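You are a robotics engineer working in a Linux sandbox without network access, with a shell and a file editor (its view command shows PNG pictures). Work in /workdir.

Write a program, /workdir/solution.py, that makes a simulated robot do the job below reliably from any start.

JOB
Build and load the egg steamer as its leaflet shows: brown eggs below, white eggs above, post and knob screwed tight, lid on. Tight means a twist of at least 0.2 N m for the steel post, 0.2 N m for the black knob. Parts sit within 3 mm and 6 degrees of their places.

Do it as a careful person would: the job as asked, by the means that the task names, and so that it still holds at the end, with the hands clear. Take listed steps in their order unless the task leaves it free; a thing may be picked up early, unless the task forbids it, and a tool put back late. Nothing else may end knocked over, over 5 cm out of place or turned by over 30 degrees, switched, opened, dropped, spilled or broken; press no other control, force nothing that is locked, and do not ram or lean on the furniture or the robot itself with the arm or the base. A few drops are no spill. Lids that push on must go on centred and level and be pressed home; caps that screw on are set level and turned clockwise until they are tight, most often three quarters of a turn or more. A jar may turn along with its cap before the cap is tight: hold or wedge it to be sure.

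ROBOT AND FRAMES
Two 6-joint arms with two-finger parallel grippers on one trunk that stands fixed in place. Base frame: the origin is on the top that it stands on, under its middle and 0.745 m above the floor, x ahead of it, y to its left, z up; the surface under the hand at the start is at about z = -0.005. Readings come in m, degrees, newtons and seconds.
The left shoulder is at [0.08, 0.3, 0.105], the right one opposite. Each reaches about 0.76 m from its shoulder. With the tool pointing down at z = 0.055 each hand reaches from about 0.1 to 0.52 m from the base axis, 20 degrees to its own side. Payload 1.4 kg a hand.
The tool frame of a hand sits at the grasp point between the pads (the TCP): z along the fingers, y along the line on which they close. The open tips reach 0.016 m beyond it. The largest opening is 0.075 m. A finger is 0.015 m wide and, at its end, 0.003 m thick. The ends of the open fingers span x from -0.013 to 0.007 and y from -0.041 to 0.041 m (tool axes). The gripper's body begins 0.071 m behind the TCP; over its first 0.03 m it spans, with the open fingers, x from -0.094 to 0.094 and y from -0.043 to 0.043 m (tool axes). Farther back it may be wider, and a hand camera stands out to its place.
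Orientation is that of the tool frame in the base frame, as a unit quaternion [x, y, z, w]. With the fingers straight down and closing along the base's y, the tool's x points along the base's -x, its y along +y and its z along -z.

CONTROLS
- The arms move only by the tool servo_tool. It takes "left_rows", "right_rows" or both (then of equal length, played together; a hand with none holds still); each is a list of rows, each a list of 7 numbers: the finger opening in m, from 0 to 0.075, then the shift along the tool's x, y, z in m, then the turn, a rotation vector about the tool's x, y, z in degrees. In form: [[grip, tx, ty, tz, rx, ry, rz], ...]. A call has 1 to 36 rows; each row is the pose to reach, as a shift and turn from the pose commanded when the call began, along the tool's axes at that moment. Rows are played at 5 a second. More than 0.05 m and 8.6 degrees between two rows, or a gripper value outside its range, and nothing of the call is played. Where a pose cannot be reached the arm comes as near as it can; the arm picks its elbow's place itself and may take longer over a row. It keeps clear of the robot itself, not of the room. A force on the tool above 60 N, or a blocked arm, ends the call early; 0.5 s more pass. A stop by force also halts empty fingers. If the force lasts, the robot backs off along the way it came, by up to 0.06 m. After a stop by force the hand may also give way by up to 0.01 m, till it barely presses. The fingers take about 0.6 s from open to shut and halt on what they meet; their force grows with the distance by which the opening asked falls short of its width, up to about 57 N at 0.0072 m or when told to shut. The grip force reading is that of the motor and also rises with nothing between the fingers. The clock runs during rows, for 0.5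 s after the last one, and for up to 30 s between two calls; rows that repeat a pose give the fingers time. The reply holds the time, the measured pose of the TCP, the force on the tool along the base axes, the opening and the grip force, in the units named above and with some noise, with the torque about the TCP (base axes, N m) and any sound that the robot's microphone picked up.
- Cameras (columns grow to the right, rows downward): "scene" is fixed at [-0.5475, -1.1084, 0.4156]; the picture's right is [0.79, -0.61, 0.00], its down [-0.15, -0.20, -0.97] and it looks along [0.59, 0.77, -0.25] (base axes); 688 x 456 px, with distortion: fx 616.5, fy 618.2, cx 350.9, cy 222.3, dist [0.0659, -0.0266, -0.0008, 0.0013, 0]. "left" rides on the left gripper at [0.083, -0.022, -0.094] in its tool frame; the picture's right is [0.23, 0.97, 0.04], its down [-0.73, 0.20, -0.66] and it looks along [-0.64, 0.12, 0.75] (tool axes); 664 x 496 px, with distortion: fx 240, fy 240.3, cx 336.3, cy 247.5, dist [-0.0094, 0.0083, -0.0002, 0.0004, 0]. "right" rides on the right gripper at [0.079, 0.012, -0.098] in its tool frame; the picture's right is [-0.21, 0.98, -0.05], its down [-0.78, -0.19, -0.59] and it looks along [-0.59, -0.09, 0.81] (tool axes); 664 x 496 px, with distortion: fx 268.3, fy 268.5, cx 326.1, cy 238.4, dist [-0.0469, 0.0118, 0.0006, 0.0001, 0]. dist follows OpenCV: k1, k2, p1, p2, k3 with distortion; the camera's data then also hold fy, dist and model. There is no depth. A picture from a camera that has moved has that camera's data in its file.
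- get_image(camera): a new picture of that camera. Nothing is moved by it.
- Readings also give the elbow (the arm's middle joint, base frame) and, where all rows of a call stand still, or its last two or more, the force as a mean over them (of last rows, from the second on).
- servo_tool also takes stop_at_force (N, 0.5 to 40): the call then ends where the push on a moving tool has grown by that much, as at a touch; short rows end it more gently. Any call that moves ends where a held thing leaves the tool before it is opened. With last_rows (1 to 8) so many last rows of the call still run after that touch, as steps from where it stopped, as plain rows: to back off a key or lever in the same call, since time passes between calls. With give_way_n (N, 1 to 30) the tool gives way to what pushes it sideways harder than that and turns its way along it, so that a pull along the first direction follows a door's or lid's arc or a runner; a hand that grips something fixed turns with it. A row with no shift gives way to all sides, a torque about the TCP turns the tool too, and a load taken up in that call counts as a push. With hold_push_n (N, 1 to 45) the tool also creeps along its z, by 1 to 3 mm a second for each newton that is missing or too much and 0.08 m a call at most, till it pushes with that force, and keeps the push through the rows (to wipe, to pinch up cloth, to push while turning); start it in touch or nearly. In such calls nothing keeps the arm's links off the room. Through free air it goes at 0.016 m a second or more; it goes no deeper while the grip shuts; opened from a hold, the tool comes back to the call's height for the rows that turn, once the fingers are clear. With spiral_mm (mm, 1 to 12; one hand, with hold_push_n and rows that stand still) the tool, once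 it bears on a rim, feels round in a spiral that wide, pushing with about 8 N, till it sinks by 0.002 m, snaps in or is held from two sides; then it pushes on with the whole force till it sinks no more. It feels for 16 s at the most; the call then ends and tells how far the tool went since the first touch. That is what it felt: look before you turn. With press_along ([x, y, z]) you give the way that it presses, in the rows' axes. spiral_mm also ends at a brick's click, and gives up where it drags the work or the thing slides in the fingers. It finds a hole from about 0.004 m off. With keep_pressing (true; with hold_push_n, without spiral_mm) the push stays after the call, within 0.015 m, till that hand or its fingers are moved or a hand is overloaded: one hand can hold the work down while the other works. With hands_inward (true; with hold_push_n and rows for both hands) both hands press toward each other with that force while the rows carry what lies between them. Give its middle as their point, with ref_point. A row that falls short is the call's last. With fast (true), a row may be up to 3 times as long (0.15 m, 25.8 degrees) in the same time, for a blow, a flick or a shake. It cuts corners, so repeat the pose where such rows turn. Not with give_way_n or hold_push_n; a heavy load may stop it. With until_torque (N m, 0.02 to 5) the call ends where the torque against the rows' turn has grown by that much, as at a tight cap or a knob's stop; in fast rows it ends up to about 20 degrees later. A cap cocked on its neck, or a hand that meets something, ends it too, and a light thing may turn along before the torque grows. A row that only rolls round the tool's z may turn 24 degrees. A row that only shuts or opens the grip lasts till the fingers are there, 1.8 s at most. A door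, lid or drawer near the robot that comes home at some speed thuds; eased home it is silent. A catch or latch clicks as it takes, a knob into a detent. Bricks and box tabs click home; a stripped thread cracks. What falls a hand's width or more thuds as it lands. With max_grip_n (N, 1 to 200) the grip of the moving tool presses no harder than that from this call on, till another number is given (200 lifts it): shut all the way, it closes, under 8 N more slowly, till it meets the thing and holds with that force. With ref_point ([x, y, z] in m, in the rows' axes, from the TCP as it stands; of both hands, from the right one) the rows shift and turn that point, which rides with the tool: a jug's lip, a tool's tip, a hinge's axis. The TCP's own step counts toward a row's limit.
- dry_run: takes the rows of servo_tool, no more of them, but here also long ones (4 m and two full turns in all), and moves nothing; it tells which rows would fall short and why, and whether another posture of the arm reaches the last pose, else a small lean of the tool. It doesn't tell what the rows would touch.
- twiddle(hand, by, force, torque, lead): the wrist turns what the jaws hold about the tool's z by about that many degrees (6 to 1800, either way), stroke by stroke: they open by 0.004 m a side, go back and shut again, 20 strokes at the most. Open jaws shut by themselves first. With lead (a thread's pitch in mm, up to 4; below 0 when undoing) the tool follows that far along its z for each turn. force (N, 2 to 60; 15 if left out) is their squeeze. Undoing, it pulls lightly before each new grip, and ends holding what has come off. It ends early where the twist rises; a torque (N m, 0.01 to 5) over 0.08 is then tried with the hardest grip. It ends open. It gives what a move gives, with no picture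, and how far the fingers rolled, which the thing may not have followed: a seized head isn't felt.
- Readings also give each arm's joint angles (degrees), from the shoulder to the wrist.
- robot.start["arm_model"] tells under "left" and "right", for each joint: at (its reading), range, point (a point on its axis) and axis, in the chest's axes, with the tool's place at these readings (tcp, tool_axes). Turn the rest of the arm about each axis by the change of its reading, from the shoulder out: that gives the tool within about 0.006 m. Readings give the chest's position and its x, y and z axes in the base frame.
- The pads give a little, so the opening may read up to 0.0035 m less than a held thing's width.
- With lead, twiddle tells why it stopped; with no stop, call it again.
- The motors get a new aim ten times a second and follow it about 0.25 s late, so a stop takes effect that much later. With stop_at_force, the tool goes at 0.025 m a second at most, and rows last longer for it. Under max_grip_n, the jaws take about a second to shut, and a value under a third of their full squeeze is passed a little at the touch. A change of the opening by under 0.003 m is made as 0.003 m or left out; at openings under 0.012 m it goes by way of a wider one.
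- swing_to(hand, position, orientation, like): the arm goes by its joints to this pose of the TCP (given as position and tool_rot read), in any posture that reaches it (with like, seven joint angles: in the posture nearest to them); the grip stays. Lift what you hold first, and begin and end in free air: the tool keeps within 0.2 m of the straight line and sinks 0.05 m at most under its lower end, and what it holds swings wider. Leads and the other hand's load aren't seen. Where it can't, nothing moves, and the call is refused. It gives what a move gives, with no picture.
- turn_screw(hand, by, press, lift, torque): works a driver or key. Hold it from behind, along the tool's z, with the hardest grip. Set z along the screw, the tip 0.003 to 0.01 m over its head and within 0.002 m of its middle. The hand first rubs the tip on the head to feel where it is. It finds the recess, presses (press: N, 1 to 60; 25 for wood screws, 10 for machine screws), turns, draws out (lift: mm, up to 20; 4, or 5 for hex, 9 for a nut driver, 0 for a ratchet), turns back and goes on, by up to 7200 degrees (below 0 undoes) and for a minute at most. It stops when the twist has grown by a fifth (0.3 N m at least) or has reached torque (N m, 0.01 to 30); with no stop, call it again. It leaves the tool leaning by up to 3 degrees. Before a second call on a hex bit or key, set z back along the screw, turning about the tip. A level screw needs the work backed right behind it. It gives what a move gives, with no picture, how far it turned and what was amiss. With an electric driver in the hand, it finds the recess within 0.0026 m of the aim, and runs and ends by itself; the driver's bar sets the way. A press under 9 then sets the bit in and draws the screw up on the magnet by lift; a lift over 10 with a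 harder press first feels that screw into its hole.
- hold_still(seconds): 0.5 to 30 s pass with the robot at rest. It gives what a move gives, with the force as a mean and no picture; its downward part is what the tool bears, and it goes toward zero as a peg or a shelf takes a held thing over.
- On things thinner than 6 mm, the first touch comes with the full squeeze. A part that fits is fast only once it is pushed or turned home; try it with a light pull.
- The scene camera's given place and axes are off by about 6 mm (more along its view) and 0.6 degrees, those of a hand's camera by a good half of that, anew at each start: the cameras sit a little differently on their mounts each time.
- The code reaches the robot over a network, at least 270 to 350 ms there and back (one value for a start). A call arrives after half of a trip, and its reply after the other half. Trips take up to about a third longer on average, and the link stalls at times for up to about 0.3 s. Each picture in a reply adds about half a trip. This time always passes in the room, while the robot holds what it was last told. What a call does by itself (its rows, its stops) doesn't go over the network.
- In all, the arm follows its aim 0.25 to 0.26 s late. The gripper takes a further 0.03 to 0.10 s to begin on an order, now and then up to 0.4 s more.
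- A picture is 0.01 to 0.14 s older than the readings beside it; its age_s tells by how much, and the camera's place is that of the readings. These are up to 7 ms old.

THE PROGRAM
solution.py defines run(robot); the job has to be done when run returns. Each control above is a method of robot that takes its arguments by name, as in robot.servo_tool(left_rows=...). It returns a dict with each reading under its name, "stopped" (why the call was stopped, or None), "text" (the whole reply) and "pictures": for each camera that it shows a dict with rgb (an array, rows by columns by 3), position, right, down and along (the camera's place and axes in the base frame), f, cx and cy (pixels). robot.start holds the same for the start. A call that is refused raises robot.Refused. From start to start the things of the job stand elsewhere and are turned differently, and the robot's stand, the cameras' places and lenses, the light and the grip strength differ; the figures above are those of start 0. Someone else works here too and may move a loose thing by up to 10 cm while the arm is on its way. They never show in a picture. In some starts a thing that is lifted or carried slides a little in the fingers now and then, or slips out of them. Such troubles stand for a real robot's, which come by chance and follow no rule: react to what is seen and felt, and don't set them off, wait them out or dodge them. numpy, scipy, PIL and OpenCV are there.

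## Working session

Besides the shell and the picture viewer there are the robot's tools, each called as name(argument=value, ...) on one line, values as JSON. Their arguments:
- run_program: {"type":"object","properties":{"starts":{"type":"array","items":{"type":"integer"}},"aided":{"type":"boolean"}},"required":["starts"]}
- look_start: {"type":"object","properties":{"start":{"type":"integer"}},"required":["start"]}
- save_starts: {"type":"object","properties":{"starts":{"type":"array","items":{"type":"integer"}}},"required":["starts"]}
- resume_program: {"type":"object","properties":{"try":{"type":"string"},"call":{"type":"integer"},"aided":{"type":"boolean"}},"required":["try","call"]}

Start 0 reads:
time_s: 0.0
left_position: [0.396, 0.2955, 0.1208]
left_tool_rot: [-0.001, 1.0, -0.003, -0.006]
left_contact_force: [-0.3, -0.5, 0.4]
left_ft_torque: [-0.01, -0.01, -0.04]
left_gripper_width: 0.075
left_grip_force: 0.1
left_joint angles: [0.5, 24.8, 0.0, 75.3, 80.5, 89.6, 0.6]
left_elbow: [0.1911, 0.299, 0.345]
right_position: [0.3961, -0.2957, 0.1245]
right_tool_rot: [0.002, 1.0, 0.004, -0.01]
right_contact_force: [0.3, 0.5, -0.5]
right_ft_torque: [0.0, 0.01, 0.01]
right_gripper_width: 0.075
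right_grip_force: 0.0
right_joint angles: [0.4, 25.5, 0.0, 73.7, 82.0, 89.6, 0.7]
right_elbow: [0.1939, -0.299, 0.3429]
chest position: [-0.0002, 0.0, 0.1049]
chest axes: [[1.0, 0.0, 0.0], [0.0, 1.0, 0.0], [0.0, 0.0, 1.0]]
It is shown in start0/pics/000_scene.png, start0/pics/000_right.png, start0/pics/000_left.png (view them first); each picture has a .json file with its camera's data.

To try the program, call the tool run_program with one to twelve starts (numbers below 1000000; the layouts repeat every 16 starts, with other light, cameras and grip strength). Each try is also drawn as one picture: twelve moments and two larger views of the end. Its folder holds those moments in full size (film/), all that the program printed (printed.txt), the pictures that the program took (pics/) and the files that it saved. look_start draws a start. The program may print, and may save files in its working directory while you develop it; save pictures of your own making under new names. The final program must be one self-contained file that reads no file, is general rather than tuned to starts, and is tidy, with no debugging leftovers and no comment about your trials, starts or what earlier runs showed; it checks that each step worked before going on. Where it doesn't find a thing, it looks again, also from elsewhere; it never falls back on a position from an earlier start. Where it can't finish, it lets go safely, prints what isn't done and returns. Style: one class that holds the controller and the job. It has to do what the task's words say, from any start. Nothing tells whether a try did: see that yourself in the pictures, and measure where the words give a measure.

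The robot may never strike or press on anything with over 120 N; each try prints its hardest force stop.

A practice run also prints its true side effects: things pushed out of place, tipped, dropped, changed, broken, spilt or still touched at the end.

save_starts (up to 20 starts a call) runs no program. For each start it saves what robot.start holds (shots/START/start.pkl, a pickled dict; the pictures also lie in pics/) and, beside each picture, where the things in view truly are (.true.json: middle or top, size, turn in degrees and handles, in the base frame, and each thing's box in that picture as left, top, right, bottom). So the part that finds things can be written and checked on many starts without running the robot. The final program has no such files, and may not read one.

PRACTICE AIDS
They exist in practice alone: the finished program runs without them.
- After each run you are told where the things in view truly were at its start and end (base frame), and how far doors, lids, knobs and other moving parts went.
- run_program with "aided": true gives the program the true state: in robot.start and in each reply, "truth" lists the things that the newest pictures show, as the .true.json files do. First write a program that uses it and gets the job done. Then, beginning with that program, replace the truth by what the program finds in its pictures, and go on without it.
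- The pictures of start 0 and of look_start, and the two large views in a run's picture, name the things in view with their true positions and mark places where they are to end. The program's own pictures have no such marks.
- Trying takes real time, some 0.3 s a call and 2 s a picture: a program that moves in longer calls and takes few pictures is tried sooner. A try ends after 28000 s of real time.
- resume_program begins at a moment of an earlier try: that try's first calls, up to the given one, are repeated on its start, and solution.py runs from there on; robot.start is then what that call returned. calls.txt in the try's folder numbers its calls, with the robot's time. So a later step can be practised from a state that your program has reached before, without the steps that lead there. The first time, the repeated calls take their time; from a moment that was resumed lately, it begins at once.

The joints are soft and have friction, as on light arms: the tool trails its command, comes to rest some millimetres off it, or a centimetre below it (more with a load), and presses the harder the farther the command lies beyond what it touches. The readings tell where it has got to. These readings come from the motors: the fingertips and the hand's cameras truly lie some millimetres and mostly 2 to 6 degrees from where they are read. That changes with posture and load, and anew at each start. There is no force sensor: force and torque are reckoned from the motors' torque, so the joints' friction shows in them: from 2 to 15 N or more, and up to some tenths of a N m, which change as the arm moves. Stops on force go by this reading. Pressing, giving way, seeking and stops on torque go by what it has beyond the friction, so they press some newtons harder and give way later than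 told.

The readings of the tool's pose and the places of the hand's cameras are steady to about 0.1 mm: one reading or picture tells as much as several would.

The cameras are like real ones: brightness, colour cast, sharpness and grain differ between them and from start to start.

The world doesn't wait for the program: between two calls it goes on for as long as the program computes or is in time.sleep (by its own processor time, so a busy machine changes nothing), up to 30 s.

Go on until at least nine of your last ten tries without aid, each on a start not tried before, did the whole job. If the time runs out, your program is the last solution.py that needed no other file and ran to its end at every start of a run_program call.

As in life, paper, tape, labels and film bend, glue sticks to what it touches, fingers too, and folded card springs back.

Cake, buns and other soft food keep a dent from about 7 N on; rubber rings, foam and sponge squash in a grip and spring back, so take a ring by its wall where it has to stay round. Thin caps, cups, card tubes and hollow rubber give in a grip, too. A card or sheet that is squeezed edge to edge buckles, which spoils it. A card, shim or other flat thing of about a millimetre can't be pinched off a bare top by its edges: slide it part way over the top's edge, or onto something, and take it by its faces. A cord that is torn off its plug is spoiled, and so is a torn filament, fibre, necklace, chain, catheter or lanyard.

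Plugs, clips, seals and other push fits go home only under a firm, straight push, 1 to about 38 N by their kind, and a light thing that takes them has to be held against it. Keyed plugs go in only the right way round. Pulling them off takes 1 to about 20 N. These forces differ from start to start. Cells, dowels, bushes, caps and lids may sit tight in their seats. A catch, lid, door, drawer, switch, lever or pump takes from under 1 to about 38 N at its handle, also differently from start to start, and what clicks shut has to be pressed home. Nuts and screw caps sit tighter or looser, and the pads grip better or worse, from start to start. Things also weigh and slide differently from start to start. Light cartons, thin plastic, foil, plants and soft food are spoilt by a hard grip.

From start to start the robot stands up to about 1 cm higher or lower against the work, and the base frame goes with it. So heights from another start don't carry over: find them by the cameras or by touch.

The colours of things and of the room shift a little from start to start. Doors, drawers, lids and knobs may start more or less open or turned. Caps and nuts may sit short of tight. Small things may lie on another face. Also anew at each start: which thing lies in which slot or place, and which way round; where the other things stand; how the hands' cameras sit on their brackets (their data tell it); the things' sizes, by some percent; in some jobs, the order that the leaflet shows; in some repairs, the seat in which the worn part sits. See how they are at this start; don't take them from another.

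```bash
cd /workdir; ls -laR . | head -50; cat start0/pics/*.json; nproc; free -g; python3 -c "import cv2, numpy, scipy; print(cv2.__version__, numpy.__version__, scipy.__version__)"
```

```text
.:
total 16
drwxr-xr-x  4 agent agent 4096 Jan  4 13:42 .
drwxr-xr-x 22 root  root  4096 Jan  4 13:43 ..
drwxr-xr-x  2 agent agent 4096 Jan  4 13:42 pics
drwxr-xr-x  3 agent agent 4096 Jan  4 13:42 start0

./pics:
total 8
drwxr-xr-x 2 agent agent 4096 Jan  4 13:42 .
drwxr-xr-x 4 agent agent 4096 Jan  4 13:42 ..

./start0:
total 12
drwxr-xr-x 3 agent agent 4096 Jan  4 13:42 .
drwxr-xr-x 4 agent agent 4096 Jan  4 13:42 ..
drwxr-xr-x 2 agent agent 4096 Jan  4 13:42 pics

./start0/pics:
total 1180
drwxr-xr-x 2 agent agent   4096 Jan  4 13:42 .
drwxr-xr-x 3 agent agent   4096 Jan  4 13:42 ..
-rw-r--r-- 1 agent agent    273 Jan  1  1970 000_left.json
-rw-r--r-- 1 agent agent 367334 Jan  1  1970 000_left.png
-rw-r--r-- 1 agent agent    276 Jan  1  1970 000_right.json
-rw-r--r-- 1 agent agent 447911 Jan  1  1970 000_right.png
-rw-r--r-- 1 agent agent    276 Jan  1  1970 000_scene.json
-rw-r--r-- 1 agent agent 366563 Jan  1  1970 000_scene.png
{"position": [0.314, 0.275, 0.217], "right": [-0.235, 0.9712, -0.0405], "down": [0.7363, 0.2051, 0.645], "along": [0.6347, 0.1218, -0.7632], "f": 240.0, "cx": 336.3, "cy": 247.5, "fy": 240.3, "dist": [-0.0094, 0.0083, -0.0002, 0.0004, 0], "model": "radial", "age_s": 0.045}{"position": [0.3194, -0.2838, 0.2234], "right": [0.2105, 0.9763, 0.0503], "down": [0.7943, -0.2008, 0.5735], "along": [0.57, -0.0808, -0.8177], "f": 268.3, "cx": 326.1, "cy": 238.4, "fy": 268.5, "dist": [-0.0469, 0.0118, 0.0006, 0.0001, 0], "model": "radial", "age_s": 0.045}{"position": [-0.5475, -1.1084, 0.4156], "right": [0.791, -0.6118, 0.0], "down": [-0.1535, -0.1985, -0.968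], "along": [0.5922, 0.7657, -0.251], "f": 616.5, "cx": 350.9, "cy": 222.3, "fy": 618.2, "dist": [0.0659, -0.0266, -0.0008, 0.0013, 0], "model": "radial", "age_s": 0.024}2
               total        used        free      shared  buff/cache   available
Mem:               3           0           3           0           0           3
Swap:              0           0           0
4.12.0 2.3.5 1.16.1
```

View /workdir/start0/pics/000_scene.png

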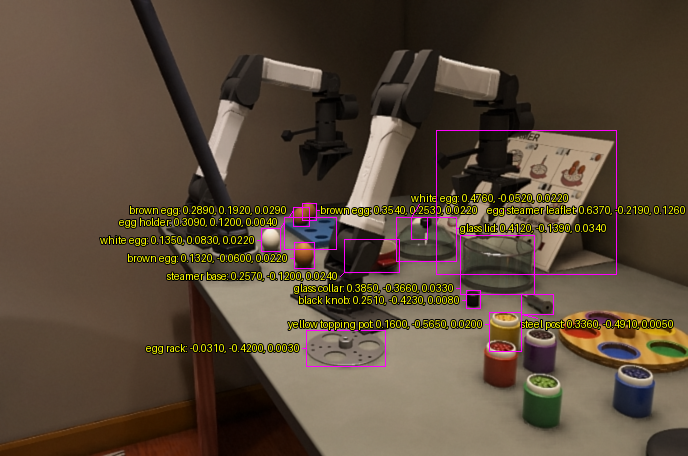

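View /workdir/start0/pics/000_right.png

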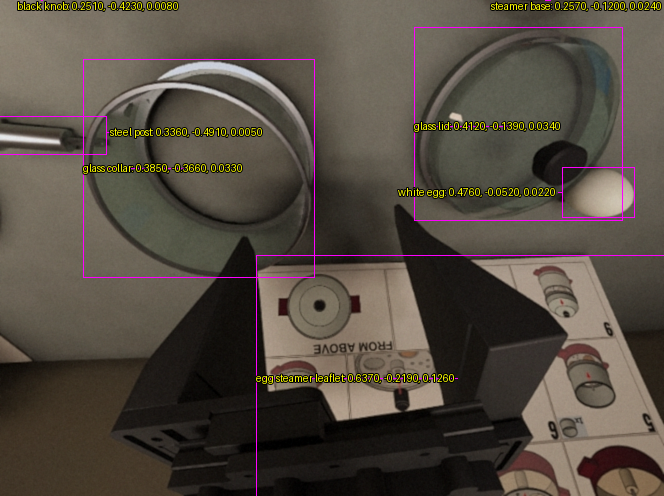

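View /workdir/start0/pics/000_left.png

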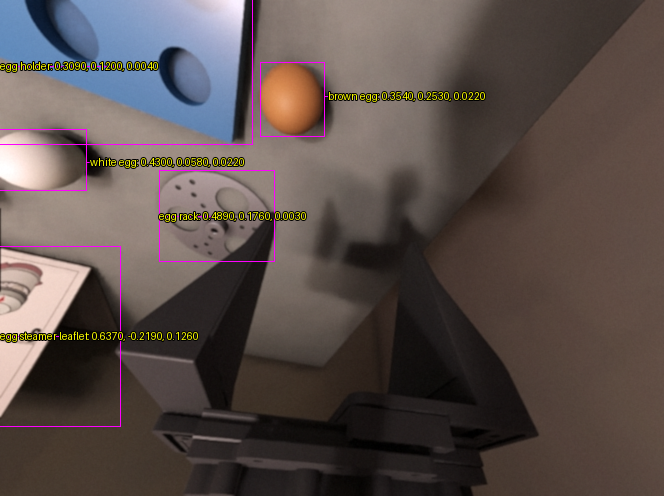

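save_starts(starts=[0,1,2,3,4,5,6,7,8,9,10,11,12,13,14,15])

```text
shots/0: start.pkl, pics/000_scene.true.json, pics/000_right.true.json, pics/000_left.true.json
shots/1: start.pkl, pics/000_scene.true.json, pics/000_right.true.json, pics/000_left.true.json
shots/2: start.pkl, pics/000_scene.true.json, pics/000_right.true.json, pics/000_left.true.json
shots/3: start.pkl, pics/000_scene.true.json, pics/000_right.true.json, pics/000_left.true.json
shots/4: start.pkl, pics/000_scene.true.json, pics/000_right.true.json, pics/000_left.true.json
shots/5: start.pkl, pics/000_scene.true.json, pics/000_right.true.json, pics/000_left.true.json
shots/6: start.pkl, pics/000_scene.true.json, pics/000_right.true.json, pics/000_left.true.json
shots/7: start.pkl, pics/000_scene.true.json, pics/000_right.true.json, pics/000_left.true.json
shots/8: start.pkl, pics/000_scene.true.json, pics/000_right.true.json, pics/000_left.true.json
shots/9: start.pkl, pics/000_scene.true.json, pics/000_right.true.json, pics/000_left.true.json
shots/10: start.pkl, 
shots/11: start.pkl, pics/000_scene.true.json, pics/000_right.true.json, pics/000_left.true.json
shots/12: start.pkl, pics/000_scene.true.json, pics/000_right.true.json, pics/000_left.true.json
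shots/13: start.pkl, pics/000_scene.true.json, pics/000_right.true.json, pics/000_left.true.json
shots/14: start.pkl, pics/000_scene.true.json, pics/000_right.true.json, pics/000_left.true.json
shots/15: start.pkl, pics/000_scene.true.json, pics/000_right.true.json, pics/000_left.true.json
```

```bash
cd /workdir; ls -R shots/0 shots/10; cat shots/0/pics/*.true.json; python3 -c "
import pickle
d=pickle.load(open('shots/0/start.pkl','rb'))
for k,v in d.items():
    if k=='pictures':
        for c,p in v.items():
            print(c,{a:(b if a!='rgb' else b.shape) for a,b in p.items()})
    else: print(k,repr(v))
d=pickle.load(open('shots/10/start.pkl','rb'))
print(d.keys() if hasattr(d,'keys') else d)
"
```

```text
shots/0:
pics
start.pkl

shots/0/pics:
000_left.json
000_left.png
000_left.true.json
000_right.json
000_right.png
000_right.true.json
000_scene.json
000_scene.png
000_scene.true.json

shots/10:
pics
start.pkl

shots/10/pics:
000_left.json
000_left.png
000_right.json
000_right.png
000_scene.json
000_scene.png
{"time_s": 0.0, "things": [{"name": "steamer base", "centre": [0.257, -0.12, 0.024], "size": [0.179, 0.133, 0.057], "yaw": -97.0, "tilt": 0, "foot_top_z": [-0.005, 0.053]}, {"name": "egg rack", "centre": [-0.031, -0.42, 0.003], "size": [0.12, 0.12, 0.015], "yaw": 178.0, "tilt": 0, "foot_top_z": [-0.005, 0.011]}, {"name": "glass collar", "centre": [0.385, -0.366, 0.033], "size": [0.142, 0.142, 0.075], "yaw": 71.0, "tilt": 0, "foot_top_z": [-0.005, 0.071]}, {"name": "egg rack", "centre": [0.489, 0.176, 0.003], "size": [0.12, 0.12, 0.015], "yaw": 0.0, "tilt": 0, "foot_top_z": [-0.005, 0.011], "box": [159, 170, 274, 261]}, {"name": "glass lid", "centre": [0.412, -0.139, 0.034], "size": [0.142, 0.142, 0.078], "yaw": -102.0, "tilt": 0, "foot_top_z": [-0.005, 0.073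]}, {"name": "brown egg", "centre": [0.289, 0.192, 0.029], "size": [0.041, 0.042, 0.054], "yaw": -137.0, "tilt": 0, "foot_top_z": [0.002, 0.056]}, {"name": "brown egg", "centre": [0.132, -0.06, 0.022], "size": [0.041, 0.042, 0.054], "yaw": -162.0, "tilt": 0, "foot_top_z": [-0.005, 0.049]}, {"name": "brown egg", "centre": [0.354, 0.253, 0.022], "size": [0.041, 0.042, 0.054], "yaw": 16.0, "tilt": 0, "foot_top_z": [-0.005, 0.049], "box": [260, 62, 324, 136]}, {"name": "white egg", "centre": [0.43, 0.058, 0.022], "size": [0.041, 0.042, 0.054], "yaw": -68.0, "tilt": 0, "foot_top_z": [-0.005, 0.049], "box": [-2, 129, 86, 190]}, {"name": "white egg", "centre": [0.135, 0.083, 0.022], "size": [0.041, 0.042, 0.054], "yaw": 117.0, "tilt": 0, "foot_top_z": [-0.005, 0.049]}, {"name": "white egg", "centre": [0.476, -0.052, 0.022], "size": [0.041, 0.042, 0.054], "yaw": 20.0, "tilt": 0, "foot_top_z": [-0.005, 0.049]}, {"name": "steel post", "centre": [0.336, -0.491, 0.005], "size": [0.023, 0.023, 0.076], "yaw": 71.0, "tilt": 93, "foot_top_z": [-0.009, 0.018]}, {"name": "black knob", "centre": [0.251, -0.423, 0.008], "size": [0.023, 0.023, 0.025], "yaw": -108.0, "tilt": 0, "foot_top_z": [-0.005, 0.02]}, {"name": "egg holder", "centre": [0.309, 0.12, 0.004], "size": [0.2, 0.133, 0.016], "yaw": -102.0, "tilt": 0, "foot_top_z": [-0.005, 0.012], "box": [-11, -14, 252, 144]}, {"name": "egg steamer leaflet", "centre": [0.637, -0.219, 0.126], "size": [0.413, 0.189, 0.261], "yaw": -102.0, "tilt": 0, "foot_top_z": [-0.005, 0.256], "box": [-4, 246, 120, 426]}, {"name": "yellow topping pot", "centre": [0.16, -0.565, 0.02], "size": [0.044, 0.044, 0.05], "yaw": 71.0, "tilt": 0, "foot_top_z": [-0.005, 0.045]}]}{"time_s": 0.0, "things": [{"name": "steamer base", "centre": [0.257, -0.12, 0.024], "size":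 [0.179, 0.133, 0.057], "yaw": -97.0, "tilt": 0, "foot_top_z": [-0.005, 0.053], "box": [499, -20, 602, -5]}, {"name": "egg rack", "centre": [-0.031, -0.42, 0.003], "size": [0.12, 0.12, 0.015], "yaw": 178.0, "tilt": 0, "foot_top_z": [-0.005, 0.011]}, {"name": "glass collar", "centre": [0.385, -0.366, 0.033], "size": [0.142, 0.142, 0.075], "yaw": 71.0, "tilt": 0, "foot_top_z": [-0.005, 0.071], "box": [83, 59, 314, 277]}, {"name": "egg rack", "centre": [0.489, 0.176, 0.003], "size": [0.12, 0.12, 0.015], "yaw": 0.0, "tilt": 0, "foot_top_z": [-0.005, 0.011]}, {"name": "glass lid", "centre": [0.412, -0.139, 0.034], "size": [0.142, 0.142, 0.078], "yaw": -102.0, "tilt": 0, "foot_top_z": [-0.005, 0.073], "box": [414, 27, 622, 220]}, {"name": "brown egg", "centre": [0.289, 0.192, 0.029], "size": [0.041, 0.042, 0.054], "yaw": -137.0, "tilt": 0, "foot_top_z": [0.002, 0.056]}, {"name": "brown egg", "centre": [0.132, -0.06, 0.022], "size": [0.041, 0.042, 0.054], "yaw": -162.0, "tilt": 0, "foot_top_z": [-0.005, 0.049]}, {"name": "brown egg", "centre": [0.354, 0.253, 0.022], "size": [0.041, 0.042, 0.054], "yaw": 16.0, "tilt": 0, "foot_top_z": [-0.005, 0.049]}, {"name": "white egg", "centre": [0.43, 0.058, 0.022], "size": [0.041, 0.042, 0.054], "yaw": -68.0, "tilt": 0, "foot_top_z": [-0.005, 0.049]}, {"name": "white egg", "centre": [0.135, 0.083, 0.022], "size": [0.041, 0.042, 0.054], "yaw": 117.0, "tilt": 0, "foot_top_z": [-0.005, 0.049]}, {"name": "white egg", "centre": [0.476, -0.052, 0.022], "size": [0.041, 0.042, 0.054], "yaw": 20.0, "tilt": 0, "foot_top_z": [-0.005, 0.049], "box": [562, 167, 634, 217]}, {"name": "steel post", "centre": [0.336, -0.491, 0.005], "size": [0.023, 0.023, 0.076], "yaw": 71.0, "tilt": 93, "foot_top_z": [-0.009, 0.018], "box": [-17, 116, 106, 154]}, {"name":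 "black knob", "centre": [0.251, -0.423, 0.008], "size": [0.023, 0.023, 0.025], "yaw": -108.0, "tilt": 0, "foot_top_z": [-0.005, 0.02], "box": [17, -19, 68, -9]}, {"name": "egg holder", "centre": [0.309, 0.12, 0.004], "size": [0.2, 0.133, 0.016], "yaw": -102.0, "tilt": 0, "foot_top_z": [-0.005, 0.012]}, {"name": "egg steamer leaflet", "centre": [0.637, -0.219, 0.126], "size": [0.413, 0.189, 0.261], "yaw": -102.0, "tilt": 0, "foot_top_z": [-0.005, 0.256], "box": [256, 255, 673, 499]}, {"name": "yellow topping pot", "centre": [0.16, -0.565, 0.02], "size": [0.044, 0.044, 0.05], "yaw": 71.0, "tilt": 0, "foot_top_z": [-0.005, 0.045]}]}{"time_s": 0.0, "things": [{"name": "steamer base", "centre": [0.257, -0.12, 0.024], "size": [0.179, 0.133, 0.057], "yaw": -97.0, "tilt": 0, "foot_top_z": [-0.005, 0.053], "box": [344, 239, 399, 272]}, {"name": "egg rack", "centre": [-0.031, -0.42, 0.003], "size": [0.12, 0.12, 0.015], "yaw": 178.0, "tilt": 0, "foot_top_z": [-0.005, 0.011], "box": [306, 330, 385, 366]}, {"name": "glass collar", "centre": [0.385, -0.366, 0.033], "size": [0.142, 0.142, 0.075], "yaw": 71.0, "tilt": 0, "foot_top_z": [-0.005, 0.071], "box": [460, 235, 534, 294]}, {"name": "egg rack", "centre": [0.489, 0.176, 0.003], "size": [0.12, 0.12, 0.015], "yaw": 0.0, "tilt": 0, "foot_top_z": [-0.005, 0.011]}, {"name": "glass lid", "centre": [0.412, -0.139, 0.034], "size": [0.142, 0.142, 0.078], "yaw": -102.0, "tilt": 0, "foot_top_z": [-0.005, 0.073], "box": [396, 217, 456, 261]}, {"name": "brown egg", "centre": [0.289, 0.192, 0.029], "size": [0.041, 0.042, 0.054], "yaw": -137.0, "tilt": 0, "foot_top_z": [0.002, 0.056], "box": [293, 207, 309, 226]}, {"name": "brown egg", "centre": [0.132, -0.06, 0.022], "size": [0.041, 0.042, 0.054], "yaw": -162.0, "tilt": 0, "foot_top_z": [-0.005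, 0.049], "box": [294, 242, 314, 268]}, {"name": "brown egg", "centre": [0.354, 0.253, 0.022], "size": [0.041, 0.042, 0.054], "yaw": 16.0, "tilt": 0, "foot_top_z": [-0.005, 0.049], "box": [302, 203, 316, 220]}, {"name": "white egg", "centre": [0.43, 0.058, 0.022], "size": [0.041, 0.042, 0.054], "yaw": -68.0, "tilt": 0, "foot_top_z": [-0.005, 0.049]}, {"name": "white egg", "centre": [0.135, 0.083, 0.022], "size": [0.041, 0.042, 0.054], "yaw": 117.0, "tilt": 0, "foot_top_z": [-0.005, 0.049], "box": [261, 228, 280, 251]}, {"name": "white egg", "centre": [0.476, -0.052, 0.022], "size": [0.041, 0.042, 0.054], "yaw": 20.0, "tilt": 0, "foot_top_z": [-0.005, 0.049], "box": [411, 217, 427, 239]}, {"name": "steel post", "centre": [0.336, -0.491, 0.005], "size": [0.023, 0.023, 0.076], "yaw": 71.0, "tilt": 93, "foot_top_z": [-0.009, 0.018], "box": [521, 294, 553, 314]}, {"name": "black knob", "centre": [0.251, -0.423, 0.008], "size": [0.023, 0.023, 0.025], "yaw": -108.0, "tilt": 0, "foot_top_z": [-0.005, 0.02], "box": [466, 290, 480, 308]}, {"name": "egg holder", "centre": [0.309, 0.12, 0.004], "size": [0.2, 0.133, 0.016], "yaw": -102.0, "tilt": 0, "foot_top_z": [-0.005, 0.012], "box": [284, 217, 336, 249]}, {"name": "egg steamer leaflet", "centre": [0.637, -0.219, 0.126], "size": [0.413, 0.189, 0.261], "yaw": -102.0, "tilt": 0, "foot_top_z": [-0.005, 0.256], "box": [436, 130, 616, 274]}, {"name": "yellow topping pot", "centre": [0.16, -0.565, 0.02], "size": [0.044, 0.044, 0.05], "yaw": 71.0, "tilt": 0, "foot_top_z": [-0.005, 0.045], "box": [489, 312, 521, 351]}]}stopped None
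text 'time_s: 0.0\nleft_position: [0.396, 0.2955, 0.1208]\nleft_tool_rot: [-0.001, 1.0, -0.003, -0.006]\nleft_contact_force: [-0.3, -0.5, 0.4]\nleft_ft_torque: [-0.01, -0.01, -0.04]\nleft_gripper_width: 0.075\nleft_grip_force: 0.1\nleft_joint angles: [0.5, 24.8, 0.0, 75.3, 80.5, 89.6, 0.6]\nleft_elbow: [0.1911, 0.299, 0.345]\nright_position: [0.3961, -0.2957, 0.1245]\nright_tool_rot: [0.002, 1.0, 0.004, -0.01]\nright_contact_force: [0.3, 0.5, -0.5]\nright_ft_torque: [0.0, 0.01, 0.01]\nright_gripper_width: 0.075\nright_grip_force: 0.0\nright_joint angles: [0.4, 25.5, 0.0, 73.7, 82.0, 89.6, 0.7]\nright_elbow: [0.1939, -0.299, 0.3429]\nchest position: [-0.0002, 0.0, 0.1049]\nchest axes: [[1.0, 0.0, 0.0], [0.0, 1.0, 0.0], [0.0, 0.0, 1.0]]'
time_s 0.0
left_position [0.396, 0.2955, 0.1208]
left_tool_rot [-0.001, 1.0, -0.003, -0.006]
left_contact_force [-0.3, -0.5, 0.4]
left_ft_torque [-0.01, -0.01, -0.04]
left_gripper_width 0.075
left_grip_force 0.1
left_joint angles [0.5, 24.8, 0.0, 75.3, 80.5, 89.6, 0.6]
left_elbow [0.1911, 0.299, 0.345]
right_position [0.3961, -0.2957, 0.1245]
right_tool_rot [0.002, 1.0, 0.004, -0.01]
right_contact_force [0.3, 0.5, -0.5]
right_ft_torque [0.0, 0.01, 0.01]
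right_gripper_width 0.075
right_grip_force 0.0
right_joint angles [0.4, 25.5, 0.0, 73.7, 82.0, 89.6, 0.7]
right_elbow [0.1939, -0.299, 0.3429]
chest position [-0.0002, 0.0, 0.1049]
chest axes [[1.0, 0.0, 0.0], [0.0, 1.0, 0.0], [0.0, 0.0, 1.0]]
scene {'position': array([-0.5475, -1.1084,  0.4156]), 'right': array([ 0.791 , -0.6118,  0.    ]), 'down': array([-0.1535, -0.1985, -0.968 ]), 'along': array([ 0.5922,  0.7657, -0.251 ]), 'f': 616.5, 'cx': 350.9, 'cy': 222.3, 'fy': 618.2, 'dist': array([ 0.0659, -0.0266, -0.0008,  0.0013,  0.    ]), 'model': 'radial', 'age_s': 0.024, 'rgb': (456, 688, 3)}
right {'position': array([ 0.3194, -0.2838,  0.2234]), 'right': array([0.2105, 0.9763, 0.0503]), 'down': array([ 0.7943, -0.2008,  0.5735]), 'along': array([ 0.57  , -0.0808, -0.8177]), 'f': 268.3, 'cx': 326.1, 'cy': 238.4, 'fy': 268.5, 'dist': array([-0.0469,  0.0118,  0.0006,  0.0001,  0.    ]), 'model': 'radial', 'age_s': 0.045, 'rgb': (496, 664, 3)}
left {'position': array([0.314, 0.275, 0.217]), 'right': array([-0.235 ,  0.9712, -0.0405]), 'down': array([0.7363, 0.2051, 0.645 ]), 'along': array([ 0.6347,  0.1218, -0.7632]), 'f': 240.0, 'cx': 336.3, 'cy': 247.5, 'fy': 240.3, 'dist': array([-0.0094,  0.0083, -0.0002,  0.0004,  0.    ]), 'model': 'radial', 'age_s': 0.045, 'rgb': (496, 664, 3)}
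arm_model {'left': {'at': [0.51, 24.83, 0.0, 75.33, 80.49, 89.64, 0.63], 'range': [[-148.0, 173.0], [-88.0, 118.0], [0.0, 0.0], [2.0, 175.0], [-88.0, 88.0], [2.0, 178.0], [-118.0, 118.0]], 'point': [[0.06, 0.3, -0.0409], [0.08, 0.2998, 0.0], [0.08, 0.2998, 0.0], [0.1909, 0.2988, 0.2396], [0.4426, 0.2966, 0.2555], [0.4812, 0.2963, 0.181], [0.4413, 0.2964, 0.1462]], 'axis': [[0.0, 0.0, -1.0], [0.0088, 1.0, 0.0], [0.0, 0.0, 0.0], [0.0088, 1.0, 0.0], [0.0088, 1.0, 0.0], [0.9999, -0.0088, -0.0113], [0.0114, 0.0061, 0.9999]], 'slides': [False, False, False, False, False, False, False], 'tcp': [0.3959, 0.2955, 0.0157], 'tool_axes': [[-0.9999, -0.0022, 0.0114], [-0.0023, 1.0, -0.0061], [-0.0114, -0.0061, -0.9999]]}, 'right': {'at': [0.44, 25.47, 0.0, 73.67, 81.97, 89.6, 0.67], 'range': [[-148.0, 173.0], [-88.0, 118.0], [0.0, 0.0], [2.0, 175.0], [-88.0, 88.0], [2.0, 178.0], [-118.0, 118.0]], 'point': [[0.06, -0.3, -0.0409], [0.08, -0.2998, 0.0], [0.08, -0.2998, 0.0], [0.1935, -0.2989, 0.2384], [0.445, -0.297, 0.2587], [0.483, -0.2967, 0.1839], [0.4428, -0.2968, 0.1494]], 'axis': [[0.0, 0.0, 1.0], [-0.0077, 1.0, 0.0], [0.0, 0.0, 0.0], [-0.0077, 1.0, 0.0], [-0.0077, 1.0, 0.0], [-0.9998, -0.0077, 0.0194], [-0.0195, 0.0069, -0.9998]], 'slides': [False, False, False, False, False, False, False], 'tcp': [0.3963, -0.2957, 0.0193], 'tool_axes': [[-0.9998, 0.0039, 0.0195], [0.004, 1.0, 0.0068], [-0.0195, 0.0069, -0.9998]]}}
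dict_keys(['stopped', 'text', 'time_s', 'left_position', 'left_tool_rot', 'left_contact_force', 'left_ft_torque', 'left_gripper_width', 'left_grip_force', 'left_joint angles', 'left_elbow', 'right_position', 'right_tool_rot', 'right_contact_force', 'right_ft_torque', 'right_gripper_width', 'right_grip_force', 'right_joint angles', 'right_elbow', 'chest position', 'chest axes', 'pictures', 'arm_model'])
```

```bash
cd /workdir; mkdir -p dev; cat > dev/truth.py <<'E'
import json,glob,sys
for s in range(16):
    fs=glob.glob(f'shots/{s}/pics/*.true.json')
    if not fs: print(s,'none'); continue
    t=json.load(open(fs[0]))['things']
    print('---',s)
    for o in t:
        print(f"{o['name']:22s}",o['centre'],o['size'],o['yaw'],o['tilt'],o['foot_top_z'],{k:v for k,v in o.items() if k not in('name','centre','size','yaw','tilt','foot_top_z','box')} or '')
E
python3 dev/truth.py | sed 's/, /,/g; s/0\././g; s/  */ /g'; python3 -c "
from PIL import Image
for k in range(2):
    W=Image.new('RGB',(688*3,456*3))
    for i in range(9):
        s=k*9+i
        if s>15: break
        W.paste(Image.open(f'shots/{s}/pics/000_scene.png'),((i%3)*688,(i//3)*456))
    W.save(f'dev/scenes{k}.png')
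"
```

```text
--- 0
steamer base [.257,-.12,.024] [.179,.133,.057] -97.0 0 [-.005,.053] 
egg rack [-.031,-.42,.003] [.12,.12,.015] 178.0 0 [-.005,.011] 
glass collar [.385,-.366,.033] [.142,.142,.075] 71.0 0 [-.005,.071] 
egg rack [.489,.176,.003] [.12,.12,.015] .0 0 [-.005,.011] 
glass lid [.412,-.139,.034] [.142,.142,.078] -102.0 0 [-.005,.073] 
brown egg [.289,.192,.029] [.041,.042,.054] -137.0 0 [.002,.056] 
brown egg [.132,-.06,.022] [.041,.042,.054] -162.0 0 [-.005,.049] 
brown egg [.354,.253,.022] [.041,.042,.054] 16.0 0 [-.005,.049] 
white egg [.43,.058,.022] [.041,.042,.054] -68.0 0 [-.005,.049] 
white egg [.135,.083,.022] [.041,.042,.054] 117.0 0 [-.005,.049] 
white egg [.476,-.052,.022] [.041,.042,.054] 2.0 0 [-.005,.049] 
steel post [.336,-.491,.005] [.023,.023,.076] 71.0 93 [-.009,.018] 
black knob [.251,-.423,.008] [.023,.023,.025] -108.0 0 [-.005,.02] 
egg holder [.309,.12,.004] [.2,.133,.016] -102.0 0 [-.005,.012] 
egg steamer leaflet [.637,-.219,.126] [.413,.189,.261] -102.0 0 [-.005,.256] 
yellow topping pot [.16,-.565,.02] [.044,.044,.05] 71.0 0 [-.005,.045] 
--- 1
steamer base [.244,-.176,.028] [.199,.148,.063] 5.0 0 [-.004,.059] 
egg rack [.298,-.374,.004] [.133,.133,.017] -89.0 0 [-.004,.013] 
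glass collar [.492,-.154,.038] [.157,.157,.084] 82.0 0 [-.004,.079] 
egg rack [.454,.02,.004] [.133,.133,.017] -9.0 0 [-.004,.013] 
glass lid [.473,-.389,.039] [.157,.157,.087] 89.0 0 [-.004,.083] 
brown egg [.104,.091,.026] [.046,.047,.06] -149.0 0 [-.004,.055] 
brown egg [.131,-.06,.026] [.046,.047,.06] 7.0 0 [-.004,.055] 
brown egg [.158,.013,.026] [.046,.047,.06] 176.0 0 [-.004,.055] 
white egg [.488,.156,.026] [.046,.047,.06] 115.0 0 [-.004,.055] 
white egg [.373,.252,.026] [.046,.047,.06] 48.0 0 [-.004,.055] 
white egg [.181,.118,.026] [.046,.047,.06] -113.0 0 [-.004,.055] 
steel post [.242,-.528,.006] [.025,.025,.084] 135.0 93 [-.009,.021] 
black knob [.39,-.527,.01] [.025,.025,.028] 54.0 0 [-.004,.023] 
egg holder [.292,.077,.005] [.222,.148,.018] -88.0 180 [-.004,.014] 
egg steamer leaflet [.685,-.158,.126] [.411,.189,.26] -88.0 0 [-.004,.256] 
purple topping pot [.341,-.643,.021] [.044,.044,.05] 118.0 0 [-.004,.046] 
--- 2
steamer base [.278,.126,.028] [.181,.135,.058] -117.0 0 [.0,.057] 
egg rack [.158,-.081,.007] [.122,.122,.015] 179.0 0 [.0,.015] 
glass collar [.483,-.19,.038] [.144,.144,.076] 11.0 0 [.0,.076] 
egg rack [.448,.32,.007] [.122,.122,.015] 169.0 0 [.0,.015] 
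glass lid [.469,.134,.039] [.144,.144,.079] -175.0 0 [.0,.079] 
brown egg [.197,.308,.027] [.042,.042,.054] 178.0 0 [.0,.054] 
brown egg [.426,.469,.027] [.042,.042,.054] 158.0 0 [.0,.054] 
brown egg [.138,.193,.027] [.042,.042,.054] 17.0 0 [.0,.054] 
white egg [.248,.533,.027] [.042,.042,.054] -159.0 0 [.0,.054] 
white egg [.318,.382,.033] [.042,.042,.054] -96.0 0 [.006,.061] 
steel post [.247,-.237,.009] [.023,.023,.077] 99.0 93 [-.005,.023] 
black knob [.097,.001,.012] [.023,.023,.025] -34.0 0 [.0,.025] 
purple topping pot [.345,-.342,.025] [.044,.044,.05] 107.0 0 [.0,.05] 
egg holder [.285,.38,.008] [.203,.135,.016] -86.0 0 [.0,.016] 
red topping pot [.308,-.434,.025] [.044,.044,.05] 81.0 0 [.0,.05] 
bamboo turntable [.466,-.477,.017] [.165,.167,.034] -96.0 0 [.0,.034] 
--- 3
steamer base [.212,-.042,.022] [.181,.135,.058] -42.0 0 [-.006,.051] 
egg rack [.25,-.307,.001] [.122,.122,.015] -88.0 0 [-.006,.009] 
glass collar [.459,-.336,.032] [.144,.144,.076] 69.0 0 [-.006,.07] 
egg rack [.484,.066,.001] [.122,.122,.015] 16.0 0 [-.006,.009] 
glass lid [.45,-.113,.033] [.144,.144,.079] -178.0 0 [-.006,.073] 
brown egg [.325,.311,.021] [.042,.042,.054] 76.0 0 [-.006,.048] 
brown egg [.485,.223,.021] [.042,.042,.054] -109.0 0 [-.006,.048] 
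brown egg [.345,.081,.027] [.042,.042,.054] 18.0 0 [.0,.055] 
white egg [.139,-.258,.018] [.042,.042,.054] -177.0 43 [-.018,.055] 
white egg [.196,.147,.021] [.042,.042,.054] 179.0 0 [-.006,.048] 
white egg [.278,.086,.027] [.042,.042,.054] 158.0 0 [.0,.055] 
steel post [.262,-.465,.003] [.023,.023,.077] -53.0 93 [-.011,.017] 
black knob [.203,-.163,.006] [.023,.023,.025] 11.0 0 [-.006,.019] 
egg holder [.316,.151,.002] [.203,.135,.016] -94.0 0 [-.006,.01] 
purple topping pot [.294,-.563,.019] [.044,.044,.05] 125.0 0 [-.006,.044] 
yellow topping pot [.208,-.511,.019] [.044,.044,.05] 35.0 0 [-.006,.044] 
--- 4
steamer base [.318,-.086,.031] [.194,.144,.062] -75.0 0 [.0,.062] 
egg rack [.348,-.307,.008] [.13,.13,.016] -171.0 0 [.0,.017] 
glass collar [.49,-.08,.041] [.153,.153,.081] 115.0 0 [.0,.081] 
egg rack [.439,.177,.008] [.13,.13,.016] -157.0 0 [.0,.017] 
glass lid [.536,-.315,.042] [.153,.153,.084] -167.0 0 [.0,.084] 
brown egg [.083,.114,.029] [.045,.045,.058] -104.0 0 [.0,.058] 
brown egg [.124,-.034,.029] [.045,.045,.058] 128.0 0 [.0,.058] 
brown egg [.182,.347,.029] [.045,.045,.058] 149.0 0 [.0,.058] 
white egg [.283,.241,.036] [.045,.045,.058] 123.0 0 [.007,.065] 
white egg [.438,.324,.029] [.045,.045,.058] -154.0 0 [.0,.058] 
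white egg [.172,.05,.029] [.045,.045,.058] 179.0 0 [.0,.058] 
steel post [.173,-.205,.01] [.025,.025,.082] -69.0 93 [-.005,.025] 
black knob [.197,-.376,.013] [.025,.025,.027] 35.0 0 [.0,.027] 
egg holder [.259,.164,.009] [.216,.144,.018] -81.0 0 [.0,.018] 
yellow topping pot [.385,-.518,.025] [.044,.044,.05] 102.0 0 [.0,.05] 
purple topping pot [.443,-.601,.025] [.044,.044,.05] 67.0 0 [.0,.05] 
--- 5
steamer base [.279,-.112,.027] [.185,.138,.059] -88.0 0 [-.003,.056] 
egg rack [.231,-.353,.005] [.124,.124,.016] 8.0 0 [-.003,.013] 
glass collar [.506,-.292,.036] [.146,.146,.078] 7.0 0 [-.003,.075] 
egg rack [.458,.06,.005] [.124,.124,.016] 49.0 0 [-.003,.013] 
glass lid [.481,-.131,.038] [.146,.146,.081] 84.0 0 [-.003,.078] 
brown egg [.427,.206,.025] [.043,.043,.055] -101.0 0 [-.003,.053] 
brown egg [.024,.139,.025] [.043,.043,.055] 172.0 0 [-.003,.053] 
brown egg [.186,-.166,.025] [.043,.043,.055] 67.0 0 [-.003,.053] 
white egg [.32,.289,.025] [.043,.043,.055] 139.0 0 [-.003,.053] 
white egg [.139,.021,.025] [.043,.043,.055] -168.0 0 [-.003,.053] 
white egg [.109,-.065,.025] [.043,.043,.055] 10.0 0 [-.003,.053] 
steel post [.376,-.297,.007] [.024,.024,.079] -27.0 93 [-.007,.021] 
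black knob [.546,-.438,.01] [.024,.024,.026] 3.0 0 [-.003,.023] 
egg holder [.271,.122,.006] [.207,.138,.017] -88.0 0 [-.003,.014] 
yellow topping pot [.294,-.557,.022] [.044,.044,.05] 103.0 0 [-.003,.047] 
purple topping pot [.42,-.595,.022] [.044,.044,.05] 101.0 0 [-.003,.047] 
--- 6
steamer base [.285,-.093,.025] [.188,.14,.06] -85.0 0 [-.005,.055] 
egg rack [.266,-.394,.003] [.126,.126,.016] -91.0 0 [-.005,.011] 
glass collar [.47,-.22,.035] [.149,.149,.079] 105.0 0 [-.005,.074] 
egg rack [.413,.141,.003] [.126,.126,.016] 176.0 0 [-.005,.011] 
glass lid [.447,-.053,.036] [.149,.149,.082] 99.0 0 [-.005,.077] 
brown egg [.415,.249,.023] [.043,.044,.056] -81.0 0 [-.005,.051] 
brown egg [.34,.329,.023] [.043,.044,.056] -17.0 0 [-.005,.051] 
brown egg [.077,.09,.023] [.043,.044,.056] -95.0 0 [-.005,.051] 
white egg [.165,.309,.023] [.043,.044,.056] -166.0 0 [-.005,.051] 
white egg [.336,.23,.023] [.043,.044,.056] -68.0 0 [-.005,.051] 
white egg [.102,-.117,.023] [.043,.044,.056] -68.0 0 [-.005,.051] 
steel post [.624,-.291,.005] [.024,.024,.08] 143.0 93 [-.009,.019] 
black knob [.408,-.375,.008] [.024,.024,.026] 44.0 0 [-.005,.021] 
egg holder [.233,.159,.004] [.21,.14,.017] -79.0 0 [-.005,.012] 
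purple topping pot [.396,-.56,.02] [.044,.044,.05] 79.0 0 [-.005,.045] 
yellow topping pot [.297,-.561,.02] [.044,.044,.05] 147.0 0 [-.005,.045] 
--- 7
steamer base [.302,.025,.026] [.175,.13,.056] -68.0 0 [-.002,.054] 
egg rack [.227,-.244,.005] [.117,.117,.015] -88.0 0 [-.002,.013] 
glass collar [.478,-.044,.035] [.138,.138,.073] -73.0 0 [-.002,.071] 
egg rack [.391,.25,.005] [.117,.117,.015] -78.0 0 [-.002,.013] 
glass lid [.472,-.238,.036] [.138,.138,.076] 95.0 0 [-.002,.074] 
brown egg [.169,-.008,.024] [.04,.041,.052] -8.0 0 [-.002,.05] 
brown egg [.307,.38,.024] [.04,.041,.052] -73.0 0 [-.002,.05] 
brown egg [.1,.001,.024] [.04,.041,.052] -144.0 0 [-.002,.05] 
white egg [.142,.388,.024] [.04,.041,.052] -133.0 0 [-.002,.05] 
white egg [.488,.307,.024] [.04,.041,.052] 115.0 0 [-.002,.05] 
white egg [.478,.07,.024] [.04,.041,.052] 73.0 0 [-.002,.05] 
steel post [.207,-.113,.007] [.022,.022,.074] -38.0 93 [-.006,.02] 
black knob [.377,-.403,.01] [.022,.022,.024] -154.0 0 [-.002,.022] 
yellow topping pot [.365,-.461,.023] [.044,.044,.05] 114.0 0 [-.002,.048] 
egg holder [.233,.236,.006] [.195,.13,.016] 106.0 180 [-.002,.014] 
purple topping pot [.492,-.458,.023] [.044,.044,.05] 151.0 0 [-.002,.048] 
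--- 8
steamer base [.234,-.109,.028] [.181,.135,.058] -11.0 0 [-.001,.057] 
egg rack [.211,-.343,.007] [.121,.121,.015] -93.0 0 [-.001,.014] 
glass collar [.413,-.12,.037] [.143,.143,.076] 97.0 0 [-.001,.075] 
egg rack [.505,.151,.007] [.121,.121,.015] -86.0 0 [-.001,.014] 
glass lid [.37,-.345,.038] [.143,.143,.079] -122.0 0 [-.001,.078] 
brown egg [.291,.303,.026] [.042,.042,.054] -98.0 0 [-.001,.053] 
brown egg [.082,.076,.026] [.042,.042,.054] 3.0 0 [-.001,.053] 
brown egg [.265,.401,.02] [.042,.042,.054] -103.0 85 [-.003,.043] 
white egg [.462,.028,.026] [.042,.042,.054] -114.0 0 [-.001,.053] 
white egg [.353,-.031,.02] [.042,.042,.054] -155.0 85 [-.009,.049] 
white egg [.13,.187,.026] [.042,.042,.054] 11.0 0 [-.001,.053] 
steel post [.264,-.486,.008] [.023,.023,.077] -37.0 93 [-.006,.022] 
black knob [.091,-.485,.011] [.023,.023,.025] -176.0 0 [-.001,.024] 
egg holder [.309,.136,.007] [.202,.135,.016] -108.0 0 [-.001,.015] 
egg steamer leaflet [.638,-.183,.142] [.453,.208,.286] -101.0 0 [-.001,.285] 
purple topping pot [.21,-.587,.024] [.044,.044,.05] 103.0 0 [-.001,.049] 
--- 9
steamer base [.209,.04,.03] [.2,.149,.064] -12.0 0 [-.002,.062] 
egg rack [.144,-.14,.007] [.134,.134,.017] 126.0 0 [-.002,.015] 
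glass collar [.444,-.209,.04] [.158,.158,.084] -78.0 0 [-.002,.082] 
egg rack [.422,.285,.007] [.134,.134,.017] -72.0 0 [-.002,.015] 
glass lid [.404,.096,.042] [.158,.158,.087] -146.0 0 [-.002,.086] 
brown egg [.247,.509,.028] [.046,.047,.06] 22.0 0 [-.002,.058] 
brown egg [.226,.189,.028] [.046,.047,.06] 3.0 0 [-.002,.058] 
brown egg [.37,.48,.028] [.046,.047,.06] 52.0 0 [-.002,.058] 
white egg [.114,.474,.028] [.046,.047,.06] 158.0 0 [-.002,.058] 
white egg [.036,.166,.028] [.046,.047,.06] 109.0 0 [-.002,.058] 
white egg [.251,.263,.036] [.046,.047,.06] -32.0 0 [.006,.066] 
steel post [.204,-.259,.009] [.026,.026,.085] -15.0 93 [-.006,.024] 
black knob [.487,-.046,.012] [.026,.026,.028] 174.0 0 [-.002,.026] 
bamboo turntable [.44,-.404,.016] [.181,.183,.034] -22.0 0 [-.002,.033] 
egg holder [.234,.345,.007] [.223,.149,.018] -105.0 0 [-.002,.017] 
purple topping pot [.263,-.444,.023] [.044,.044,.05] 54.0 0 [-.002,.048] 
10 none
--- 11
steamer base [.318,.22,.025] [.2,.149,.064] -85.0 0 [-.007,.057] 
egg rack [.288,-.009,.001] [.134,.134,.017] -99.0 0 [-.007,.01] 
glass collar [.451,-.007,.035] [.158,.158,.084] 101.0 0 [-.007,.077] 
egg rack [.546,.528,.001] [.134,.134,.017] -131.0 0 [-.007,.01] 
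glass lid [.483,.184,.036] [.158,.158,.087] -122.0 0 [-.007,.08] 
brown egg [.15,.244,.023] [.046,.047,.06] 24.0 0 [-.007,.053] 
brown egg [.157,.62,.023] [.046,.047,.06] 35.0 0 [-.007,.053] 
brown egg [.379,.646,.023] [.046,.047,.06] 103.0 0 [-.007,.053] 
white egg [.105,.468,.023] [.046,.047,.06] 48.0 0 [-.007,.053] 
white egg [.198,.339,.023] [.046,.047,.06] 95.0 0 [-.007,.053] 
white egg [.5,.388,.023] [.046,.047,.06] 118.0 0 [-.007,.053] 
steel post [.103,.02,.003] [.025,.025,.085] -95.0 93 [-.012,.019] 
black knob [.277,-.148,.007] [.025,.025,.028] 145.0 0 [-.007,.021] 
purple topping pot [.326,-.226,.018] [.044,.044,.05] 44.0 0 [-.007,.043] 
bamboo turntable [.483,-.333,.008] [.168,.17,.03] -125.0 0 [-.007,.023] 
red topping pot [.259,-.279,.018] [.044,.044,.05] 65.0 0 [-.007,.043] 
--- 12
steamer base [.196,-.355,.026] [.177,.132,.057] -108.0 0 [-.003,.054] 
egg rack [.09,-.556,.005] [.119,.119,.015] -178.0 0 [-.003,.013] 
glass collar [.347,-.504,.035] [.14,.14,.075] -18.0 0 [-.003,.072] 
egg rack [.437,-.03,.005] [.119,.119,.015] -16.0 0 [-.003,.013] 
glass lid [.381,-.225,.036] [.14,.14,.077] 8.0 0 [-.003,.075] 
brown egg [.407,.121,.024] [.041,.042,.053] -22.0 0 [-.003,.051] 
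brown egg [.024,-.12,.024] [.041,.042,.053] -112.0 0 [-.003,.051] 
brown egg [.147,-.099,.024] [.041,.042,.053] -179.0 0 [-.003,.051] 
white egg [.099,.02,.024] [.041,.042,.053] 22.0 0 [-.003,.051] 
white egg [.194,.226,.024] [.041,.042,.053] 116.0 0 [-.003,.051] 
white egg [.202,-.217,.024] [.041,.042,.053] -21.0 0 [-.003,.051] 
steel post [.232,-.521,.007] [.023,.023,.075] -107.0 93 [-.007,.02] 
black knob [.196,-.606,.01] [.023,.023,.025] -4.0 0 [-.003,.022] 
egg steamer leaflet [.609,-.298,.134] [.433,.198,.273] -96.0 0 [-.003,.271] 
egg holder [.266,.029,.005] [.198,.132,.016] -95.0 0 [-.003,.013] 
--- 13
steamer base [.256,-.231,.021] [.178,.133,.057] -103.0 0 [-.008,.049] 
egg rack [.173,-.417,.0] [.119,.119,.015] 74.0 0 [-.008,.007] 
glass collar [.416,-.274,.03] [.141,.141,.075] 91.0 0 [-.008,.067] 
egg rack [.449,.054,.0] [.119,.119,.015] 13.0 0 [-.008,.007] 
glass lid [.392,-.461,.031] [.141,.141,.078] 128.0 0 [-.008,.07] 
brown egg [.069,-.122,.019] [.041,.042,.053] 179.0 0 [-.008,.046] 
brown egg [.098,.159,.019] [.041,.042,.053] 131.0 0 [-.008,.046] 
brown egg [.134,-.156,.019] [.041,.042,.053] -7.0 0 [-.008,.046] 
white egg [.223,.164,.019] [.041,.042,.053] -157.0 0 [-.008,.046] 
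white egg [.087,.043,.019] [.041,.042,.053] -33.0 0 [-.008,.046] 
white egg [.436,-.129,.019] [.041,.042,.053] -86.0 0 [-.008,.046] 
steel post [.397,-.575,.001] [.023,.023,.076] 22.0 93 [-.012,.015] 
black knob [.13,-.588,.004] [.023,.023,.025] -6.0 0 [-.008,.017] 
egg steamer leaflet [.62,-.294,.13] [.437,.2,.276] -96.0 0 [-.008,.268] 
egg holder [.263,.014,.0] [.199,.133,.016] -88.0 0 [-.008,.008] 
--- 14
steamer base [.259,.195,.031] [.198,.147,.063] 175.0 0 [-.001,.062] 
egg rack [.299,-.008,.008] [.132,.132,.017] 2.0 0 [-.001,.016] 
glass collar [.494,.124,.041] [.156,.156,.083] -22.0 0 [-.001,.082] 
egg rack [.659,.42,.008] [.132,.132,.017] -38.0 0 [-.001,.016] 
glass lid [.457,-.11,.042] [.156,.156,.086] 63.0 0 [-.001,.085] 
brown egg [.505,.562,.029] [.046,.046,.059] 174.0 0 [-.001,.058] 
brown egg [.239,.493,.029] [.046,.046,.059] 178.0 0 [-.001,.058] 
brown egg [.342,.364,.036] [.046,.046,.059] -104.0 0 [.007,.066] 
white egg [.558,.284,.029] [.046,.046,.059] 9.0 0 [-.001,.058] 
white egg [.239,.41,.029] [.046,.046,.059] -6.0 0 [-.001,.058] 
white egg [.49,.339,.029] [.046,.046,.059] 15.0 0 [-.001,.058] 
steel post [.167,-.01,.01] [.025,.025,.084] 17.0 93 [-.006,.025] 
black knob [.132,-.186,.013] [.025,.025,.027] -38.0 0 [-.001,.027] 
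purple topping pot [.298,-.303,.024] [.044,.044,.05] 26.0 0 [-.001,.049] 
bamboo turntable [.411,-.457,.016] [.172,.174,.033] -117.0 0 [-.001,.032] 
yellow topping pot [.195,-.217,.024] [.044,.044,.05] 47.0 0 [-.001,.049] 
--- 15
steamer base [.302,.018,.022] [.189,.141,.06] -10.0 0 [-.008,.052] 
egg rack [.21,-.15,.0] [.127,.127,.016] -5.0 0 [-.008,.008] 
glass collar [.434,-.16,.032] [.15,.15,.079] -174.0 0 [-.008,.071] 
egg rack [.517,.375,.0] [.127,.127,.016] 16.0 0 [-.008,.008] 
glass lid [.464,.033,.033] [.15,.15,.082] 87.0 0 [-.008,.074] 
brown egg [.145,.119,.02] [.044,.044,.057] -137.0 0 [-.008,.048] 
brown egg [.121,.221,.02] [.044,.044,.057] 169.0 0 [-.008,.048] 
brown egg [.026,.174,.02] [.044,.044,.057] 146.0 0 [-.008,.048] 
white egg [.431,.191,.02] [.044,.044,.057] 167.0 0 [-.008,.048] 
white egg [.166,.025,.02] [.044,.044,.057] 148.0 0 [-.008,.048] 
white egg [.151,.343,.02] [.044,.044,.057] 96.0 0 [-.008,.048] 
steel post [.31,-.323,.002] [.024,.024,.08] 135.0 93 [-.013,.016] 
black knob [.191,-.244,.005] [.024,.024,.026] 131.0 0 [-.008,.018] 
egg holder [.289,.293,.0] [.211,.141,.017] -96.0 0 [-.008,.009] 
purple topping pot [.324,-.494,.017] [.044,.044,.05] 75.0 0 [-.008,.042] 
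yellow topping pot [.192,-.396,.017] [.044,.044,.05] 124.0 0 [-.008,.042] 
```

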